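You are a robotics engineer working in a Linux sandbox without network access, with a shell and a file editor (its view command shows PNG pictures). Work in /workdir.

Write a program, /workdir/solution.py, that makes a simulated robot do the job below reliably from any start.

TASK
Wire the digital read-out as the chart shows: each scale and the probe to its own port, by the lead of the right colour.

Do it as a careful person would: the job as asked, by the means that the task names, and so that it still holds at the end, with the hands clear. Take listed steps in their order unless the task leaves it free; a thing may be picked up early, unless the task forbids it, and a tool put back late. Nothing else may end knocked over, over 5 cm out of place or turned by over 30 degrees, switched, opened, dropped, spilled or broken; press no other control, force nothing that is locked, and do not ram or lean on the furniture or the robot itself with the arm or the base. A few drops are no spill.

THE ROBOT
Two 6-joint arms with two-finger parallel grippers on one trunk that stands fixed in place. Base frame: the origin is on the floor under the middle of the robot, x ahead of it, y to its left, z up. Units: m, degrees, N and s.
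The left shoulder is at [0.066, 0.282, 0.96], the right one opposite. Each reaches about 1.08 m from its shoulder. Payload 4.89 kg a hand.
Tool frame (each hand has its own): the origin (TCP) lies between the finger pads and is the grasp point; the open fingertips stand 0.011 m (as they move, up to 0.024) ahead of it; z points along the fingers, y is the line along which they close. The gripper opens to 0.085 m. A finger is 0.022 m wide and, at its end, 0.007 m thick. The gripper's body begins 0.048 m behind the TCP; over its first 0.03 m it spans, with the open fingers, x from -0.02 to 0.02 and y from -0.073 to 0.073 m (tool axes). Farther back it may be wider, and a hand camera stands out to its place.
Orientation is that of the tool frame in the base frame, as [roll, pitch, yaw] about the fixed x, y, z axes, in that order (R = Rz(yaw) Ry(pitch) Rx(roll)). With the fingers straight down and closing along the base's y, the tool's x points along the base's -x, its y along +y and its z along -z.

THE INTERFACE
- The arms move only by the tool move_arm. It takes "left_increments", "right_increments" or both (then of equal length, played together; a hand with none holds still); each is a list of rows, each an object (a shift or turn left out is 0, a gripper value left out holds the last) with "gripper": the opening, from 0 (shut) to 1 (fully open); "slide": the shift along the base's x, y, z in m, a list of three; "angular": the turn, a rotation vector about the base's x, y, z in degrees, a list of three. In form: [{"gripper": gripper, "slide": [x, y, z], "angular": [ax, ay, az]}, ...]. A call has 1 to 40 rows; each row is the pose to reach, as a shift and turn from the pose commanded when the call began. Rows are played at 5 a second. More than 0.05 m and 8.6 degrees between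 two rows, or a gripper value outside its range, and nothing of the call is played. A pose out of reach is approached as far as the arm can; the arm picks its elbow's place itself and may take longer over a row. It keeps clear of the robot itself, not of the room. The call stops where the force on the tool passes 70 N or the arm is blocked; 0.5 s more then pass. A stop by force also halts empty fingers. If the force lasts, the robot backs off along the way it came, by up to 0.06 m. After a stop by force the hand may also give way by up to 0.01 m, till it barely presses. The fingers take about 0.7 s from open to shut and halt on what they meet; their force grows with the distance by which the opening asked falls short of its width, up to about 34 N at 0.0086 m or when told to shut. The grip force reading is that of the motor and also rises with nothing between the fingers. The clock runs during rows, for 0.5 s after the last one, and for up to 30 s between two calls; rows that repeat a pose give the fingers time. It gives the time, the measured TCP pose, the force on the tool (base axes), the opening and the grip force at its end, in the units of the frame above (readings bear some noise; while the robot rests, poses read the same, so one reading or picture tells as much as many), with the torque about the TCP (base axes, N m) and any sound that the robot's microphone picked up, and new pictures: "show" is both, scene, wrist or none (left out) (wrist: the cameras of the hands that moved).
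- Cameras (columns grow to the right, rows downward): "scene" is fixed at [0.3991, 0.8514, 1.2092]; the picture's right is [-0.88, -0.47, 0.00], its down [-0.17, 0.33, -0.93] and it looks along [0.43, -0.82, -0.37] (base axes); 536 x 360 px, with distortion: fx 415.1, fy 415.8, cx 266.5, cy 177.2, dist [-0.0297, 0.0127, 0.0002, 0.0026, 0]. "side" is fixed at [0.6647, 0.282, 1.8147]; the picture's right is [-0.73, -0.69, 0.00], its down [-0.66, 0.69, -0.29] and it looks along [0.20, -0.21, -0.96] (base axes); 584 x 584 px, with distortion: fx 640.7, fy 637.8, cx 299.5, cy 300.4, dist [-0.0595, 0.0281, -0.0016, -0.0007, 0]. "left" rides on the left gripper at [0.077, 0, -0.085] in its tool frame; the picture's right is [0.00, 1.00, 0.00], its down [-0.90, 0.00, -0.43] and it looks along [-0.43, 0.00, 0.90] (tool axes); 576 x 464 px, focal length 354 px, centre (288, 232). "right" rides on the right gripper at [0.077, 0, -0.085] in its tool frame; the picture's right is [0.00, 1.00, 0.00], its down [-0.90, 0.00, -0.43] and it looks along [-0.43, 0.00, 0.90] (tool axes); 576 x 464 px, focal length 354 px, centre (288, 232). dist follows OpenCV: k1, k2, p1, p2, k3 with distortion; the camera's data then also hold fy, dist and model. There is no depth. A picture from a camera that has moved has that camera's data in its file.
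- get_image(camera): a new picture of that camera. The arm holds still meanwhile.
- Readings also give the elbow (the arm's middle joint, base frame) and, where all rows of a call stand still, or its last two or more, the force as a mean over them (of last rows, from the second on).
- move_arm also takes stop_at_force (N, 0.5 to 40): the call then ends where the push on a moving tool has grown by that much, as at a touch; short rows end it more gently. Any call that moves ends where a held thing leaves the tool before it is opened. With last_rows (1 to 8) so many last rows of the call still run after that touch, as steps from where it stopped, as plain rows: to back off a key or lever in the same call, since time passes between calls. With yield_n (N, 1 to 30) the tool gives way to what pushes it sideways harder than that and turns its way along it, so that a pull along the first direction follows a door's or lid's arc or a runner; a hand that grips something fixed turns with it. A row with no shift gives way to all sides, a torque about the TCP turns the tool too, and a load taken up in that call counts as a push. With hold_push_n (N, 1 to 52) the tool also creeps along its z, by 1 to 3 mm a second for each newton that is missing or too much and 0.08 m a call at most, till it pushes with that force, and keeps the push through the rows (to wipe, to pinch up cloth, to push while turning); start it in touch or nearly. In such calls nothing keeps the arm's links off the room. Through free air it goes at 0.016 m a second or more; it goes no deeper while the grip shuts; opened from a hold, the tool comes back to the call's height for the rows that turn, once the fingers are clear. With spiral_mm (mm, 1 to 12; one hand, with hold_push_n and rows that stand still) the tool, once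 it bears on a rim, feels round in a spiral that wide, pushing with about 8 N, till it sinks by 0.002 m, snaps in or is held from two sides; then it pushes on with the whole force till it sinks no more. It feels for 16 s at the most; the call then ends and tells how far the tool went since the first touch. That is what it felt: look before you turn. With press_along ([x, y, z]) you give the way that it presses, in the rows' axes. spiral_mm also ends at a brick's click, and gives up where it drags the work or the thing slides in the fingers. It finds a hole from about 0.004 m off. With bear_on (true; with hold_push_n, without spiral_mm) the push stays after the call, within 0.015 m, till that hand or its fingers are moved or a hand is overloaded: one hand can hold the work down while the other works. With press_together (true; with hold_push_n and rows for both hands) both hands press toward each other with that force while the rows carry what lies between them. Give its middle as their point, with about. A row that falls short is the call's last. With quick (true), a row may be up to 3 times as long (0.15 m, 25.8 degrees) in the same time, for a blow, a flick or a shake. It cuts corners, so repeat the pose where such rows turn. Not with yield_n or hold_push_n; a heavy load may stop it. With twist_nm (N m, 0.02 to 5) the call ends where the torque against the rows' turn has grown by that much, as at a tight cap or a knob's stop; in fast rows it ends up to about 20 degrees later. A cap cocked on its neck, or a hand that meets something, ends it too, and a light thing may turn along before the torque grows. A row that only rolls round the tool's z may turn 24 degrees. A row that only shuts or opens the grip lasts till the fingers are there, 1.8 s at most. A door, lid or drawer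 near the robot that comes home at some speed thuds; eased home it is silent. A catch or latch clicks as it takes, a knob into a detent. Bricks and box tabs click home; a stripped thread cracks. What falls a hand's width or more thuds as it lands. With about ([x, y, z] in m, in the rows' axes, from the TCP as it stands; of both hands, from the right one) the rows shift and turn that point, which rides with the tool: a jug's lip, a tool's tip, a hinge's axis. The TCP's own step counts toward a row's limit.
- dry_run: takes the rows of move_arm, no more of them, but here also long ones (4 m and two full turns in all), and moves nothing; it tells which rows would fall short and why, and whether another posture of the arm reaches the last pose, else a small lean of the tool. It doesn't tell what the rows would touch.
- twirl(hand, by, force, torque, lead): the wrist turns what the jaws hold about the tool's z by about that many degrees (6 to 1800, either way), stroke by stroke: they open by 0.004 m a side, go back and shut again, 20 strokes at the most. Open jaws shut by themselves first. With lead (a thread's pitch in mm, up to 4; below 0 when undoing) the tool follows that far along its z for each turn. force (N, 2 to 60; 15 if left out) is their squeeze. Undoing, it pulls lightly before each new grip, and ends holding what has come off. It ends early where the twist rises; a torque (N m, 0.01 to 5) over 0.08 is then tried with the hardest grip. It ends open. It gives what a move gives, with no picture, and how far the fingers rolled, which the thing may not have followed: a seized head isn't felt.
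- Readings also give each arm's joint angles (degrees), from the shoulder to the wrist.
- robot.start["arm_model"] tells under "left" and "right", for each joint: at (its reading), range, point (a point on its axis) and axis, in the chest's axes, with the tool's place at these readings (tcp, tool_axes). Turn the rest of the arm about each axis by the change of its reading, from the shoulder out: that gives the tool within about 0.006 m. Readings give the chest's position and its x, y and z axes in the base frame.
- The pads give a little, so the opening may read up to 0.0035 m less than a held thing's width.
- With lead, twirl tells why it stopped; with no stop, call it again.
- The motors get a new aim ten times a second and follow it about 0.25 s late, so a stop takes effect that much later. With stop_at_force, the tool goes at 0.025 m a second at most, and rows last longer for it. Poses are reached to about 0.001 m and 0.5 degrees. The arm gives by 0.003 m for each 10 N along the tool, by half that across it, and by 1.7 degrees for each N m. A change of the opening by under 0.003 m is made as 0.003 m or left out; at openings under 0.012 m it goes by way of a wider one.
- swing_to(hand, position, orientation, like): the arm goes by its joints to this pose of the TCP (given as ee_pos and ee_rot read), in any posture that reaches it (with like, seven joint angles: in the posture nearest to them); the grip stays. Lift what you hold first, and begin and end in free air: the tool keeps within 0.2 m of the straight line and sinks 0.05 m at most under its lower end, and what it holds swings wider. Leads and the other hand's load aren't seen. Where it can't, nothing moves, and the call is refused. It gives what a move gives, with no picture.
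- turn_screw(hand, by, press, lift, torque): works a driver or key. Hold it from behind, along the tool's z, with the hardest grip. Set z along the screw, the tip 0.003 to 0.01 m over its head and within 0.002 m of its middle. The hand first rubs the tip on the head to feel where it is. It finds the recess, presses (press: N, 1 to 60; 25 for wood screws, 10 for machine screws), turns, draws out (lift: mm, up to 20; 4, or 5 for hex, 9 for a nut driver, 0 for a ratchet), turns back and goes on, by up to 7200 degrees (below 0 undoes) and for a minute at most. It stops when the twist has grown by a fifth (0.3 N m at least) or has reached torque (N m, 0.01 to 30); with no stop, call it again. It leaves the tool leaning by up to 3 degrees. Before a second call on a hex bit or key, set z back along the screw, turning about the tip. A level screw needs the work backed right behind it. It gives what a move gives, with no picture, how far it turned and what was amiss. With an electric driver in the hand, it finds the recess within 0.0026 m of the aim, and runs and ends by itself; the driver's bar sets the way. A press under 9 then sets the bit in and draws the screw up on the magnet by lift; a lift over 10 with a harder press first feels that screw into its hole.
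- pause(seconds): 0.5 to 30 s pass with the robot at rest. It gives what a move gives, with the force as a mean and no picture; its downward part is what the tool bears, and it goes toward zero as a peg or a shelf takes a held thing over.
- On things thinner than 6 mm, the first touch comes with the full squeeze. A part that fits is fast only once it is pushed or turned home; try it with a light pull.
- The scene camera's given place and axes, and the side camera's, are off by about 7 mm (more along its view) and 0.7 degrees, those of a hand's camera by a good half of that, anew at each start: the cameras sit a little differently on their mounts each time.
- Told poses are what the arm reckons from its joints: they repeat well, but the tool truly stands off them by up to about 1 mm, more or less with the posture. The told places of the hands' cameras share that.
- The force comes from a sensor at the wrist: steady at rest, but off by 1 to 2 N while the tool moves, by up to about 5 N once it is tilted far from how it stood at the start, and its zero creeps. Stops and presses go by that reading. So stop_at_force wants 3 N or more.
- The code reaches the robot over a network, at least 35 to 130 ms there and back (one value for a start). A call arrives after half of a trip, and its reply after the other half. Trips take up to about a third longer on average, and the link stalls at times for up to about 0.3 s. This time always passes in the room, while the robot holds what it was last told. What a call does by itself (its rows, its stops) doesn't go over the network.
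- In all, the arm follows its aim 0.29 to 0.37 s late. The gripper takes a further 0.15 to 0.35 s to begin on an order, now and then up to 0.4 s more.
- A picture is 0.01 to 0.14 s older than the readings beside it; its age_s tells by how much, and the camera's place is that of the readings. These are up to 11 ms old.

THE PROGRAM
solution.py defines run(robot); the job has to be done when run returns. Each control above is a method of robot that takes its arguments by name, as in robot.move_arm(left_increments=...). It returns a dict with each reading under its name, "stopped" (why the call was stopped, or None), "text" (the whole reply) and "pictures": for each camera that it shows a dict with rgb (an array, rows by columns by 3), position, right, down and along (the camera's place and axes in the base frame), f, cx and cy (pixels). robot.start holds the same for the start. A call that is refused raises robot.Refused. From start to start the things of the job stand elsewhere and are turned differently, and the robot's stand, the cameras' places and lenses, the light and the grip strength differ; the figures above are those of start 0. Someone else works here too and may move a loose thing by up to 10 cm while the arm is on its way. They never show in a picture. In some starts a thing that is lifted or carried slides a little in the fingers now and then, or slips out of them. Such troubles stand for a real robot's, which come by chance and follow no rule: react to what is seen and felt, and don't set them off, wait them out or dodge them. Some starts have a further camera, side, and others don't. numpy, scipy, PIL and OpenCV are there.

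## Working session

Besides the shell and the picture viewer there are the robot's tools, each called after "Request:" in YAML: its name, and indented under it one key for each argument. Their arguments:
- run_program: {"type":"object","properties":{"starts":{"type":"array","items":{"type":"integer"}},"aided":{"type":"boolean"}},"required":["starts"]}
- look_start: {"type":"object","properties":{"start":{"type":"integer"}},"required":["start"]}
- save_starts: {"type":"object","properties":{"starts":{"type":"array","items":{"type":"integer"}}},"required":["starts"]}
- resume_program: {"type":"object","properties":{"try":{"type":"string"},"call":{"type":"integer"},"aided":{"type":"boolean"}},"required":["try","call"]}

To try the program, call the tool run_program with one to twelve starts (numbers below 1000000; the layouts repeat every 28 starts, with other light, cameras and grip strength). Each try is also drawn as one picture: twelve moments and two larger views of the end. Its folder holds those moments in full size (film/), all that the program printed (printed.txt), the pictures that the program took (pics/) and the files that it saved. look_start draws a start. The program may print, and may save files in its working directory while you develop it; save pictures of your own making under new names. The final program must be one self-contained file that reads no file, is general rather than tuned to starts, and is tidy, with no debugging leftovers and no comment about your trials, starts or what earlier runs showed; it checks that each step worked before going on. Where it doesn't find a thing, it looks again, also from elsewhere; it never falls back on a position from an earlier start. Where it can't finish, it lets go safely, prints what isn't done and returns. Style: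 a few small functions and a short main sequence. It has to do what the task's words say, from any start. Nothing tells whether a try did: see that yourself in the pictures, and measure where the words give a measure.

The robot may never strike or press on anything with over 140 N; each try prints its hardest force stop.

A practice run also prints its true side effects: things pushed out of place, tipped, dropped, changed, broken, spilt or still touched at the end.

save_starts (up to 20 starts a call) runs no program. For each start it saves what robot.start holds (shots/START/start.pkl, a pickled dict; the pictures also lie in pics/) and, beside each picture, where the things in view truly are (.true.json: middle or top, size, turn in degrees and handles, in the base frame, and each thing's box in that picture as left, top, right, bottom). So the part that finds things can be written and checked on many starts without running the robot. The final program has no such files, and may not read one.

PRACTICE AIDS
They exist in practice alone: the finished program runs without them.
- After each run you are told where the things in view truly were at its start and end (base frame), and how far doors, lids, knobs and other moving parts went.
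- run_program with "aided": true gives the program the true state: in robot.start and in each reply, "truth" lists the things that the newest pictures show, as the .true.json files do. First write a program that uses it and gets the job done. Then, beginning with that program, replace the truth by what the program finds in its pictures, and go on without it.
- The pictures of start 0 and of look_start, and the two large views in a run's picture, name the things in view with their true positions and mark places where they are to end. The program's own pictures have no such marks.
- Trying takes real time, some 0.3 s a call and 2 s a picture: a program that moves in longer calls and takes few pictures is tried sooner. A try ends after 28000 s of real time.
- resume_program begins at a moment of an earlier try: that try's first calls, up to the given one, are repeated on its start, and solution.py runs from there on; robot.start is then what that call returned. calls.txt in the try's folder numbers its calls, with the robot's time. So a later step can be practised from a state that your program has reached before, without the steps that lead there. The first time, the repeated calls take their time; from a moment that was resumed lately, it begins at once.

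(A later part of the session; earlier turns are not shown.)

View /workdir/tmp/a.png

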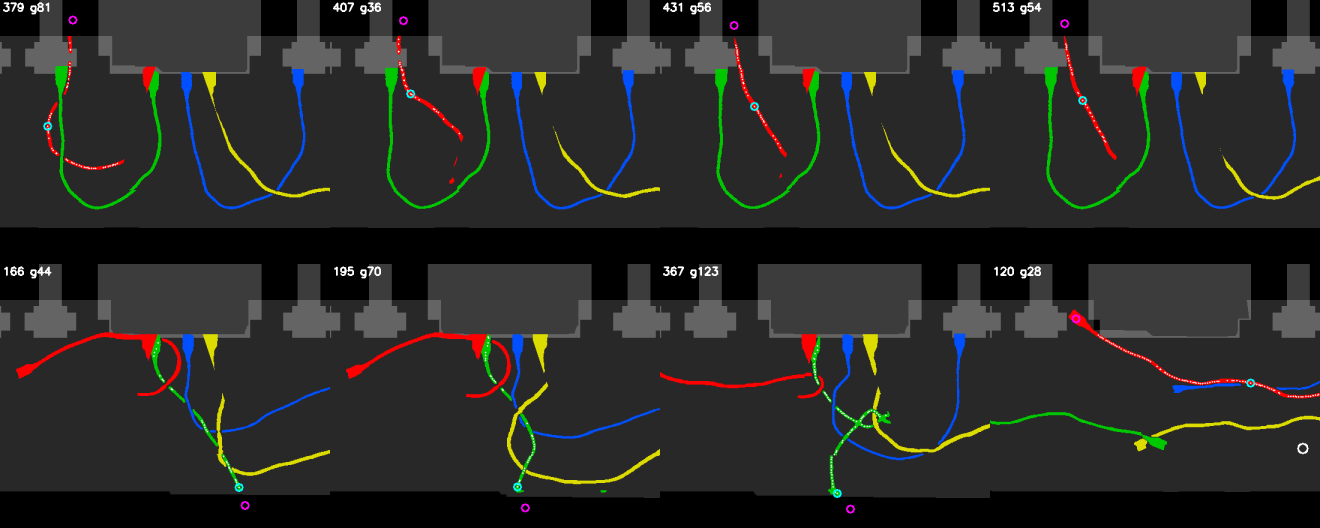

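View /workdir/runs/016_start26/film.png

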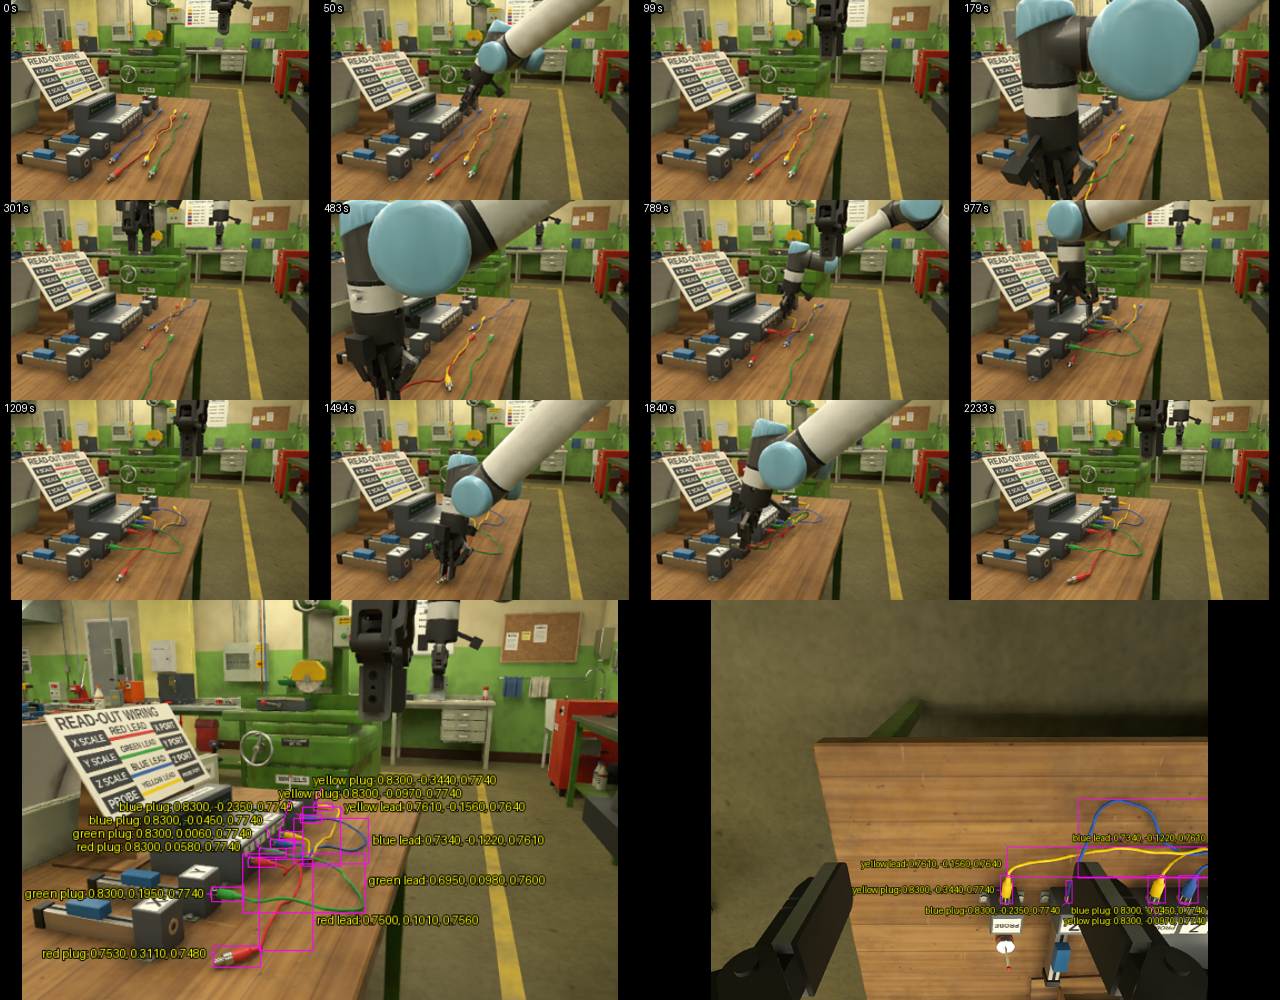

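```bash
cd /workdir && ls shots/26 shots/26/pics 2>/dev/null | head -20; grep -h "^survey" runs/016_start26/trace.txt | head -13 | cut -c1-170; ls runs/*/log.pkl | wc -l; du -sh runs
```

```text
shots/26:
pics
start.pkl

shots/26/pics:
000_left.json
000_left.png
000_left.true.json
000_right.json
000_right.png
000_right.true.json
000_scene.json
000_scene.png
000_scene.true.json
000_side.json
000_side.png
000_side.true.json
survey #65 #66  r(-79,310,77) r(-121,-182,-90) g(-170,268,90) g(-163,-230,-90) b(-32,-264,-89) b(-36,233,88) y(-132,214,99) y(-107,-280,-86)
survey #82 #83  r(-106,535,75) r(-109,48,-91) g(-170,269,90) g(-163,-230,-90) b(-32,-264,-88) b(-36,233,88) y(-157,439,103) y(-106,-54,-92)
survey #99 #100  r(-106,535,75) r(-109,48,-92) g(-166,538,90) g(-166,38,-91) b(-32,-264,-88) b(-36,233,89) y(-105,-51,-92) y(-156,438,103)
survey #116 #117  r(-95,-377,-83) r(-96,118,87) g(-165,38,-91) g(-168,537,86) b(-32,-264,-89) b(-36,233,88) y(-106,-538,-86) y(-125,-44,105)
survey #133 #134  r(-95,-376,-83) r(-96,118,87) g(-168,537,86) g(-165,39,-91) b(-164,-535,-91) b(-65,-49,76) y(-106,-538,-86) y(-124,-44,105)
survey #150 #151  r(-107,535,90) r(-86,44,-86) g(-168,537,86) g(-165,39,-91) b(-151,-385,-93) b(-81,104,70) y(-127,376,108) y(-113,-118,-90)
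survey #167 #168  r(-85,25,-81) r(-107,523,87) g(-167,536,86) g(-165,38,-91) b(-151,-535,-95) b(-72,-43,77) y(-125,375,105) y(-113,-119,-89)
survey #184 #185  r(-145,-330,-105) r(-92,161,88) g(-164,38,-90) g(-168,537,86) b(-151,-535,-96) b(-72,-43,77) y(-91,-533,-90) y(-128,-44,112)
survey #201 #202  r(-104,541,93) r(-96,46,-91) g(-168,536,86) g(-165,39,-90) b(-151,-535,-96) b(-72,-43,77) y(-130,334,119) y(-82,-153,-87)
survey #218 #219  r(-148,-331,-108) r(-89,161,89) g(-168,537,86) g(-165,39,-90) b(-151,-535,-96) b(-72,-43,78) y(-93,-534,-86) y(-120,-45,112)
survey #235 #236  r(-147,-331,-108) r(-89,161,89) g(-165,39,-91) g(-168,537,86) b(-174,-38,102) b(-147,-528,-101) y(-120,-45,112) y(-96,-534,-83)
survey #252 #253  r(-215,-229,-135) r(-88,158,90) g(-165,39,-90) g(-168,537,86) b(-152,-38,111) b(-128,-526,-98) y(-96,-532,-84) y(-101,-49,126)
survey #277 #278 2 r(-40,285,103) g(-168,537,86) g(-165,38,-91) b(-111,-411,-97) b(-124,73,118) y(-94,-396,-91) y(-66,96,101)
36
1.1G	runs
```

```bash
cd /workdir; cat dev/main.py | sed -n 1,480p
```

```text
"""Wire the digital read-out: each device to its own port, by the lead that the chart names.

A pose is [x, y, z, yaw, lean, roll] of a hand whose fingers point down at lean = roll = 0.
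A plug is given by the middle of its coloured body and by its axis, which points to the pin.
"""
from collections import Counter, namedtuple
from functools import lru_cache
from itertools import product
from operator import itemgetter
import pickle, time  #DBG

import cv2
import numpy as np
from scipy.optimize import least_squares, minimize
from scipy.spatial.transform import Rotation
np.set_printoptions(precision=4, suppress=True, linewidth=200)  #DBG
LOG = []  #DBG
import builtins  #DBG
def print(*a): builtins.print(*a, file=open('trace.txt', 'a')); str(a[0]).startswith(('RESULT', 'Stopped', 'Not')) and builtins.print(*a)  #DBG
class Recorder:  #DBG
    def __init__(self, robot): self.robot, self.start, self.Refused, self.n, self.last = robot, robot.start, robot.Refused, 0, None  #DBG
    def __getattr__(self, name):  #DBG
        def call(**args):  #DBG
            self.n += 1; self.last = getattr(self.robot, name)(**args)  #DBG
            for p in (self.last.get('pictures') or {}).values(): p['n'] = self.n; p['truth'] = self.last.get('truth')  #DBG
            return self.last  #DBG
        return call  #DBG
def mark(view, label, *plugs, cord=()):  #DBG
    LOG.append(dict(label=label, picture=dict(view.picture, rgb=cv2.imencode('.png', np.uint8(view.rgb))[1]), mount=view.mount, plugs=[tuple(p) for p in plugs], cord=cord))  #DBG
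    return '#%d' % view.picture['n']  #DBG
def show(p, bench): return '%s(%.0f,%.0f,%.0f)' % (p.colour[0], *(1000 * (p.pos - bench.origin))[:2], np.degrees(bearing(p.axis)))  #DBG

X, Y, Z = np.eye(3)
rad, first = np.radians, itemgetter(0)

NAMES = ['X scale', 'Y scale', 'X port', 'Y port', 'Z port', 'probe port', 'Z scale', 'probe']  # left to right
CHART_ROWS = [(0, 2), (1, 3), (6, 4), (7, 5)]  # device and port of each row, from the top
ORDER = (2, 5, 3, 4, 1, 6, 0, 7)  # filled in this order, no socket's cord comes to lie over a loose plug
COLOURS = {'red': (3, 15, 0.55, 0.13), 'green': (120, 40, 0.35, 0.16),  # hue, its spread, least saturation and value
           'blue': (220, 22, 0.27, 0.13), 'yellow': (55, 13, 0.62, 0.27)}
WOOD = np.array([0.62, 0.45, 0.24])

RING, HOLE, SOCKET_HEIGHT = 0.0112, 0.0046, 0.034
PLUG_RADIUS, CORD_RADIUS = 0.008, 0.0025
PLUG_TIP, PLUG_TAIL, SEATED = 0.0345, 0.027, 0.0222  # from the body's middle to tip, tail and socket
CORD_REACH, HOME = 0.39, 0.002
FINGERTIP, OPEN, OPEN_PLUG, OPEN_CORD = 0.024, 0.085, 0.023, 0.014
LEAN, CARRY, HAUL, SPREAD = rad(15), 0.085, 0.2, 0.53
MAX_ROUNDS = 36

Plug = namedtuple('Plug', 'colour pos axis')
Grasp = namedtuple('Grasp', 'hand pose opening thickness')


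class GiveUp(Exception):
    pass


# ---------------------------------------------------------------- geometry

def heading(yaw, pitch=0.0):
    return np.array([np.cos(yaw) * np.cos(pitch), np.sin(yaw) * np.cos(pitch), np.sin(pitch)])


def bearing(v):
    return np.arctan2(v[1], v[0])


def slope(v):
    return np.arcsin(v[2])


def wrap(angle):
    return (angle + np.pi) % (2 * np.pi) - np.pi


def unit(v):
    return v / np.linalg.norm(v)


def apart(a, b):
    """Distance as seen from above."""
    return np.linalg.norm(a[..., :2] - b[..., :2], axis=-1)


def grid(origin, u, us, v, vs):
    return origin + us[None, :, None] * u + vs[:, None, None] * v


def attitude(pose):
    return Rotation.from_euler('yxz', [np.pi - pose[4], pose[5], pose[3]])


def shifted(pose, by):
    return np.r_[pose[:3] + by, pose[3:]]


def drawn_back(plug, by):
    return plug._replace(pos=plug.pos - by * plug.axis)


def hue_gap(a, b):
    return abs((a - b + 180) % 360 - 180)


def blur(image, sigma):
    return cv2.GaussianBlur(np.asarray(image, np.float32), (0, 0), sigma)


# ---------------------------------------------------------------- pictures and hands

class View:
    """A hand camera's picture, with the camera's place corrected by the measured mount error."""

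    def __init__(self, picture, mount):
        self.picture = picture  #DBG
        self.mount = mount  #DBG
        self.rgb = np.asarray(picture['rgb'], np.float32)
        self.f, self.centre = picture['f'], np.array([picture['cx'], picture['cy']]) - 0.5
        self.told_eye = np.array(picture['position'])
        self.told_axes = Rotation.from_matrix(np.column_stack([picture[k] for k in ('right', 'down', 'along')]))
        self.remount(mount)
        self.shade = np.log(blur(self.rgb, 0.7).max(2) + 20)
        self.masks, self.wood = lead_masks(self.rgb)
        self.leads = sum(self.masks.values())

    def remount(self, mount):
        self.eye = self.told_eye + self.told_axes.apply(mount[:3])
        self.axes = (self.told_axes * Rotation.from_rotvec(mount[3:])).as_matrix()

    def pixel(self, points):
        q = (points - self.eye) @ self.axes
        return self.centre + self.f * q[..., :2] / np.maximum(q[..., 2:], 1e-6)

    def on_plane(self, pixels, point, normal):
        rays = np.insert((pixels - self.centre) / self.f, 2, 1, axis=-1) @ self.axes.T
        return self.eye + rays * ((point - self.eye) @ normal / (rays @ normal))[..., None]

    def sample(self, image, points):
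        return cv2.remap(image, self.pixel(points).astype(np.float32), None, cv2.INTER_LINEAR)

    def sees(self, points):
        """Whether points lie in the picture and clear of the open fingers."""
        u, v = np.moveaxis(self.pixel(points) - self.centre, -1, 0)
        return (abs(u) < self.centre[0] - 8) & (v > 8 - self.centre[1]) & ((v < 35) | (abs(u) < 100) & (v < 200))


class Hand:
    def __init__(self, robot, name):
        self.robot, self.name, self.side = robot, name, 1 if name == 'left' else -1
        self.base = np.add(robot.start['chest position'], robot.start['arm_model'][name]['point'][0])
        self.mount, self.aim, self.opening = np.zeros(6), np.zeros(6), OPEN
        self.read(robot.start, 1.0)

    def read(self, reply, trust):
        """Take in a reply; the estimate of the commanded pose moves toward the measured one by `trust`."""
        lean, roll, yaw = Rotation.from_euler('xyz', reply[self.name + '_ee_rot'], degrees=True).as_euler('yxz')
        self.pose = np.r_[reply[self.name + '_ee_pos'], self.aim[3] + wrap(yaw - self.aim[3]), wrap(np.pi - lean), roll]
        self.width, self.stopped = reply[self.name + '_width'], reply.get('stopped')
        off = self.pose - self.aim
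        self.aim = self.aim + off * (trust if np.linalg.norm(off[:3]) < 0.003 else 1.0)
        self.reply = reply  #DBG

    def move(self, pose=None, opening=None, step=0.04, rest=1, **options):
        """Go straight to a pose; tells whether the hand got there without a stop."""
        start = self.aim
        way = np.zeros(6) if pose is None else pose - start
        count = min(40 - rest, 1 + int(max(np.linalg.norm(way[:3]) / step, np.linalg.norm(way[3:]) / rad(7.5))))
        rows = []
        for part in np.minimum(np.arange(1, count + rest + 1) / count, 1):
            turn = attitude(start + part * way) * attitude(start).inv()
            rows.append({'slide': (part * way[:3]).tolist(), 'angular': turn.as_rotvec(degrees=True).tolist()})
            if opening is not None:
                rows[-1]['gripper'] = opening / OPEN
        reply = self.robot.move_arm(**{self.name + '_increments': rows}, **options)
        self.aim, self.opening = start + way, self.opening if opening is None else opening
        self.read(reply, 1.0 if reply['stopped'] or 'hold_push_n' in options else 0.2)
        if step > 0.001 and (reply['stopped'] or np.linalg.norm(self.pose[:3] - start[:3] - way[:3]) > 0.003): print('   ~', self.robot.n, self.name, (start + way).round(3), self.pose.round(3), reply[self.name + '_force'], str(reply['stopped'])[:90])  #DBG
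        return not self.stopped and np.linalg.norm(self.pose[:3] - start[:3] - way[:3]) < 0.004

    def press(self, way, force):
        """Push slowly along a way until the force has grown by so much, and end with the arm relaxed."""
        goal = shifted(self.aim, way)
        self.move(goal, step=0.001, stop_at_force=force)
        if not self.stopped:
            self.aim = goal
            self.move(np.r_[self.pose[:3], goal[3:]], step=0.003)

    def grip(self, opening):
        self.move(opening=opening, rest=3)

    def holds(self):
        return self.opening == 0 and self.width > 0.002

    def look(self, pose=None, opening=None):
        if pose is not None:
            self.move(pose, opening, rest=2)
        return View(self.robot.get_image(camera=self.name)['pictures'][self.name], self.mount)

    def park(self):
        self.move(np.r_[0.55, 0.42 * self.side, 1.08, 0, 0, 0], OPEN)

    def easy_yaw(self, point):
        return bearing(point - self.base) + self.side * rad(10)

    def facing(self, point, yaw):
        """The yaw, give or take full turns, that is nearest to the middle of the wrist's range."""
        return self.easy_yaw(point) + wrap(yaw - self.easy_yaw(point))

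    def stretch(self, pose):
        wrist = pose[:3] - attitude(pose).apply(0.242 * Z) - self.base
        out = np.sqrt(max(wrist[0] ** 2 + wrist[1] ** 2 - 0.133 ** 2, 0)) - 0.1
        return np.hypot(out, wrist[2]) / 0.795

    def strain(self, pose):
        """How far a pose takes the arm toward full stretch or the wrist's stop; under 1 is comfortable."""
        return max(self.stretch(pose), abs(pose[3] - self.easy_yaw(pose[:3])) / rad(160))

    def within_reach(self, pose):
        while self.stretch(pose) > 0.99:
            pose = shifted(pose, 0.005 * unit((self.base - pose[:3]) * [1, 1, 0]))
        return pose


# ---------------------------------------------------------------- sockets and chart

def ring_scores(view, points):
    """How much each point of an upright 1 mm grid looks like the middle of a socket."""
    r = 0.001 * np.hypot(*np.mgrid[-13:14, -13:14])
    ring = blur(np.where(r < HOLE, -0.4, r < RING), 0.7)
    scores = cv2.matchTemplate(view.sample(view.shade, points), ring, cv2.TM_CCOEFF_NORMED)
    return np.pad(scores, 13) * view.sees(points)


def find_rings(view):
    peaks, rings = [], []
    for ahead in np.arange(0.2, 0.5, 0.006):
        points = grid(view.eye + ahead * X, Y, np.arange(-0.35, 0.35, 0.001), Z, np.arange(-0.3, -0.08, 0.001))
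        scores = ring_scores(view, points)
        tops = (scores > 0.8) & (scores == cv2.dilate(scores, np.ones((9, 9))))
        peaks += zip(scores[tops], points[tops])
    for score, point in sorted(peaks, key=first, reverse=True):
        if all(np.linalg.norm(view.pixel(point) - view.pixel(other)) > 12 for _, other in rings):
            rings.append((score, point))
    return rings


def ring_outline(view, centre, yaw):
    """Pixels on the outer edge of the socket ring near `centre`, or None."""
    left, span = heading(yaw + np.pi / 2), np.arange(-0.03, 0.0301, 0.001)
    grids = [grid(centre + d * unit(centre - view.eye), left, span, Z, span) for d in np.arange(-0.02, 0.021, 0.005)]
    scores = np.array([ring_scores(view, points) for points in grids])
    if scores.max() < 0.8:
        return None
    centre = np.reshape(grids, (-1, 3))[scores.argmax()]
    angles, radii = np.linspace(0, 2 * np.pi, 48, endpoint=False), np.arange(0.008, 0.014, 0.0001)
    spokes = np.outer(np.cos(angles), left) + np.outer(np.sin(angles), Z)
    points = centre + spokes[:, None] * radii[:, None]
    if not view.sees(points).all():
        return None
    profiles = cv2.GaussianBlur(view.sample(view.rgb, points).max(2), (0, 0), 3, sigmaY=0.01)
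    drop = -np.gradient(profiles, axis=1)
    weights = np.maximum(drop - 0.6 * drop.max(1, keepdims=True), 0) + 1e-9
    return view.pixel(centre + spokes * (weights @ radii / weights.sum(1))[:, None])


def adjust(views, sockets, yaw):
    """Fit the camera's mount error and the sockets' places to the ring outlines in all views."""
    seen = [(view, k, ring_outline(view, socket, yaw))
            for view in views for k, socket in enumerate(sockets) if view.sees(socket)]
    seen = [item for item in seen if item[2] is not None]

    def misfit(values):
        places = values[6:].reshape(-1, 3)
        terms = [values[:3] / 0.01, values[3:6] / 0.02, (places - sockets).ravel() / 0.05]
        for view in views:
            view.remount(values[:6])
        for view, k, outline in seen:
            radii = np.linalg.norm(view.on_plane(outline, places[k], heading(yaw)) - places[k], axis=1)
            terms.append((radii - RING) * view.f / np.linalg.norm(places[k] - view.eye))
        return np.concatenate(terms)

    fit = least_squares(misfit, np.r_[np.zeros(6), sockets.ravel()], loss='soft_l1', f_scale=0.4, x_scale=0.001)
    misfit(fit.x)
    return fit.x[:6], fit.x[6:].reshape(-1, 3), np.bincount([k for _, k, _ in seen], minlength=len(sockets))


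def row_yaw(sockets):
    return -np.arctan(np.polyfit(sockets[:, 1], sockets[:, 0], 1)[0])


def find_sockets(hands):
    """Rough places of the eight sockets, from left to right."""
    rings = []
    for x, ys in ((0.66, (0.30, 0.08)), (0.62, (0.42, 0.19)), (0.70, (0.25, 0.02))):
        for hand in hands:
            for y in ys:
                rings += find_rings(hand.look(np.r_[x, y * hand.side, 0.93, 0, rad(35), 0], OPEN))
            hand.park()
        level, sockets = np.median([point[2] for _, point in rings] or [0]), []
        for _, point in sorted(rings, key=first, reverse=True):
            if abs(point[2] - level) < 0.025 and all(abs(point[1] - other[1]) > 0.032 for other in sockets):
                sockets.append(point)
        if len(sockets) == len(NAMES):
            return np.array(sorted(sockets, key=lambda point: -point[1]))
    raise GiveUp('the eight sockets were not found')


def calibrate(hand, sockets):
    """Look at the sockets on this hand's side from several angles, to measure them and the camera's mount."""
    own, yaw, views = np.arange(8)[::hand.side], row_yaw(sockets), []
    for extra in (0.0, 0.02, -0.015):
        for k, turn, lean in ((0, 0, 25), (1, -45, 20), (1, 0, -5), (1, 45, 20), (2, 0, 25), (4, 0, 30)):
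            pose = np.r_[sockets[own[k]] + (0.08 + extra) * Z, yaw + hand.side * rad(turn), rad(lean), 0]
            pose = shifted(pose, -(0.085 if lean > 0 else 0.05) * heading(pose[3]))
            views.append(hand.look(hand.within_reach(pose)))
        for _ in range(2):
            hand.mount, sockets, counts = adjust(views, sockets, yaw)
            yaw = row_yaw(sockets[counts > 1]) if (counts > 1).sum() > 2 else yaw
        if (counts[own[:4]] > 1).all() and counts.sum() >= 16:
            print(hand.name, 'mount', hand.mount, counts, 'yaw %.2f' % np.degrees(yaw), ' | '.join('%.1f %.1f %.1f' % tuple(s * 1000) for s in sockets[counts > 1]))  #DBG
            hand.park()
            return sockets
    raise GiveUp('the sockets could not be measured')


def chart_lines(view):
    """For each colour, the thin level lines of that hue on a lighter ground, as (left end, right end, row)."""
    rgb = cv2.blur(view.rgb, (5, 1))
    tint = rgb / (cv2.morphologyEx(rgb, cv2.MORPH_CLOSE, np.ones((13, 1))) + 1)
    hue, sat, _ = cv2.split(cv2.cvtColor(tint, cv2.COLOR_RGB2HSV))
    for mid, *_ in COLOURS.values():
        _, _, boxes, centres = cv2.connectedComponentsWithStats(np.uint8((hue_gap(hue, mid) < 24) & (sat > 0.28)))
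        yield [(left, left + width, row) for (left, _, width, height, _), (_, row) in zip(boxes[1:], centres[1:])
               if width > max(45, 6 * height)]


def unevenness(lines):
    """How far lines are from a ladder of equal rungs at equal steps, relative to their size."""
    steps = np.diff(sorted(lines, key=lambda line: line[2]), axis=0)
    length = np.mean([right - left for left, right, _ in lines])
    return (steps.std(0).sum() + abs(steps[:, 1] - steps[:, 0]).mean()) / min(length, 4 * steps[:, 2].min() + 1)


def read_chart(hand, bench):
    """The colours of the chart's lines, from the top row down."""
    for back, aside, up, lean in ((0.03, 0.0, 0.27, 50), (0.08, 0.06, 0.25, 58), (0.16, 0.02, 0.25, 62)):
        place = bench.origin - back * bench.ahead + aside * hand.side * bench.left + up * Z
        view = hand.look(np.r_[place, bench.yaw, rad(lean), 0], OPEN)
        mark(view, 'chart')  #DBG
        ladders = [lines for lines in product(*chart_lines(view)) if unevenness(lines) < 0.3]
        if ladders:
            rows = dict(zip(COLOURS, np.transpose(min(ladders, key=unevenness))[2]))
            return sorted(rows, key=rows.get, reverse=True)  # this camera sees the chart upside down
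    raise GiveUp('the chart could not be read')


# ---------------------------------------------------------------- leads and plugs in pictures

def lead_masks(rgb):
    """A soft mask for each lead colour, and for the bench's wood, which also sets the white balance."""
    rgb = blur(rgb, 0.6) / 255
    hue, sat, val = cv2.split(cv2.cvtColor(rgb, cv2.COLOR_RGB2HSV))
    wood = (abs(hue - 32) < 10) & (sat > 0.45) & (val > 0.25)
    glare = val > 0.93
    if wood.mean() > 0.03:
        rgb = rgb * np.float32(WOOD / np.median(rgb[wood], axis=0))
    hue, sat, val = cv2.split(cv2.cvtColor(rgb, cv2.COLOR_RGB2HSV))
    return {colour: blur((hue_gap(hue, mid) < spread) & (val > darkest)
                         & (sat > np.where(glare, 0.27, palest)), 0.7)
            for colour, (mid, spread, palest, darkest) in COLOURS.items()}, np.float32(wood)


def plug_pattern():
    """Points on and round a plug (along, across, toward the eye), weighted + on its colour and - off it."""
    along, across = np.meshgrid(np.arange(-0.0355, 0.021, 0.001), np.arange(-0.0115, 0.012, 0.001))
    radius = np.interp(along, [-0.028, -0.027, -0.015, -0.011], [CORD_RADIUS, 0.0033, 0.0047, PLUG_RADIUS])
    coloured = (abs(across) < radius) & (along < 0.011)
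    points = np.dstack([along, across, np.sqrt(np.maximum(radius ** 2 - across ** 2, 0))])
    return points, np.where(coloured, 1 / coloured.sum(), -1 / (~coloured).sum())


PLUG_POINTS, PLUG_WEIGHTS = plug_pattern()


def plug_score(view, plug):
    """How well a plug fits a picture, up to 1; a part that another lead may hide counts half."""
    across = unit(np.cross(view.eye - plug.pos, plug.axis))
    points = plug.pos + PLUG_POINTS @ np.array([plug.axis, across, np.cross(plug.axis, across)])
    own = view.sample(view.masks[plug.colour], points)
    hidden = (view.sample(view.leads, points) - own) * (PLUG_WEIGHTS > 0)
    return float(((own + 0.5 * hidden) * PLUG_WEIGHTS).sum())


def fit_plug(views, plug, free):
    """Best fit of a plug near a guess; `free` picks from shifts along, across, up, and yaw and pitch."""
    yaw, pitch = bearing(plug.axis), slope(plug.axis)

    def moved(values):
        d = np.zeros(5)
        d[free] = values
        shift = d[0] * heading(yaw) + d[1] * heading(yaw + np.pi / 2) + d[2] * Z
        return Plug(plug.colour, plug.pos + shift, heading(yaw + 40 * d[3], pitch + 40 * d[4]))

    simplex = 0.002 * np.vstack([np.zeros(len(free)), np.eye(len(free))])
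    fit = minimize(lambda values: -np.mean([plug_score(view, moved(values)) for view in views]), simplex[0],
                   method='Nelder-Mead', options={'initial_simplex': simplex, 'xatol': 5e-5, 'fatol': 1e-3})
    return -fit.fun, moved(fit.x)


def missing_pin(view, plug):
    """The share of the pin's place where the bench shows, as it does beside a folded cord."""
    return view.sample(view.wood, plug.pos + np.arange(0.013, 0.033, 0.001)[None, :, None] * plug.axis).mean()


def find_plugs(view, colour, bench):
    """Plugs of a colour that lie on the bench, as (score, plug), the best first."""
    points = bench.points + PLUG_RADIUS * Z
    thick = blur(view.sample(view.masks[colour], points) * bench.top, 5)
    found = []
    for spot in points[(thick > 0.47) & (thick == cv2.dilate(thick, np.ones((21, 21))))]:
        if view.sees(spot):
            guess = max((Plug(colour, spot, heading(yaw)) for yaw in rad(np.arange(0, 360, 10))),
                        key=lambda plug: plug_score(view, plug))
            fits = [fit_plug([view], guess._replace(axis=way * guess.axis), [0, 1, 3]) for way in (1, -1)]
            found.append(max(((score - 0.3 * missing_pin(view, plug), plug) for score, plug in fits), key=first))
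    return sorted((fit for fit in found if fit[0] > 0.56 and bench.top[bench.cells(fit[1].pos)]), key=first, reverse=True)


# ---------------------------------------------------------------- the bench and the room for the fingers

class Bench:
    """A 1 mm map of the bench: the boxes behind the sockets, and the leads as last seen."""

    def __init__(self, sockets):
        self.sockets, self.yaw = sockets, row_yaw(sockets)
        self.ahead, self.left = heading(self.yaw), heading(self.yaw + np.pi / 2)
        self.origin = sockets.mean(0) - SOCKET_HEIGHT * Z
        self.level = self.origin[2]
        xs, ys = np.arange(-0.32, 0.25, 0.001), np.arange(-0.75, 0.75, 0.001)
        self.points = grid(self.origin, self.ahead, xs, self.left, ys)
        x, y = np.meshgrid(xs, ys)
        self.boxes = np.zeros(x.shape, np.float32)
        for name, place in zip(NAMES, (sockets - self.origin) @ self.left):
            blocks = ([(0, 0.19, 0.036, 0.072), (0.03, 0.12, 0.055, 0.01), (0.12, 0.19, 0.036, 0.13)] if 'port' in name
                      else [(0, 0.047, 0.025, 0.067), (0.012, 0.036, 0.04, 0.01), (0.047, 0.18, 0.016, 0.05)])
            for near, far, half, top in blocks + [(0.047, 0.085, 0.018, 0.115)] * (name == 'probe'):
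                block = (x > near - 0.003) & (x < far + 0.003) & (abs(y - place) < half + 0.003)
                self.boxes[block] = np.maximum(self.boxes[block], top + 0.003)
        self.top, self.front = np.zeros(x.shape, np.uint8), x < 0.06
        self.leads = {colour: np.zeros(x.shape, np.uint8) for colour in COLOURS}
        self.wiring, self.loose, self.seated, self.home = {}, [], {}, {}

    def cells(self, points):
        d = (points - self.points[0, 0]) / 0.001
        return tuple(np.clip(np.rint(d @ way).astype(int), 0, size - 1)
                     for way, size in zip((self.left, self.ahead), self.boxes.shape))

    def note(self, view):
        """Enter the wood and the leads that a picture shows."""
        points = self.points + 0.004 * Z
        seen = view.sees(points) & self.front
        wood = cv2.morphologyEx(np.uint8(view.sample(view.wood, points) > 0.5), cv2.MORPH_OPEN, np.ones((15, 15)))
        self.top |= cv2.morphologyEx(wood, cv2.MORPH_CLOSE, np.ones((81, 81))) & seen
        for colour, mask in view.masks.items():
            lead = cv2.morphologyEx(self.top & (view.sample(mask, points) > 0.5), cv2.MORPH_OPEN, np.ones((3, 3)))
            self.leads[colour][seen] = lead[seen]

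    def seat(self, k):
        """The plug as it stands when it is home in a socket."""
        socket = np.r_[self.sockets[k, :2], self.level + SOCKET_HEIGHT]
        return Plug(self.wiring[k], socket - SEATED * self.ahead, self.ahead)

    def cord_end(self, colour):
        """Where a cord comes nearest to leaving the bench, as if its missing plug lay there; None without a cord."""
        cells = self.points[(self.leads[colour] > 0) & (blur(self.leads[colour], 10) > 0.11)]
        for plug in [*self.loose, *self.seated.values()]:
            cells = cells[(apart(cells, plug.pos) > 0.06) | (plug.colour != colour)]
        if len(cells):
            end = cells[cv2.distanceTransform(self.top, cv2.DIST_L2, 3)[self.cells(cells)].argmin()]
```

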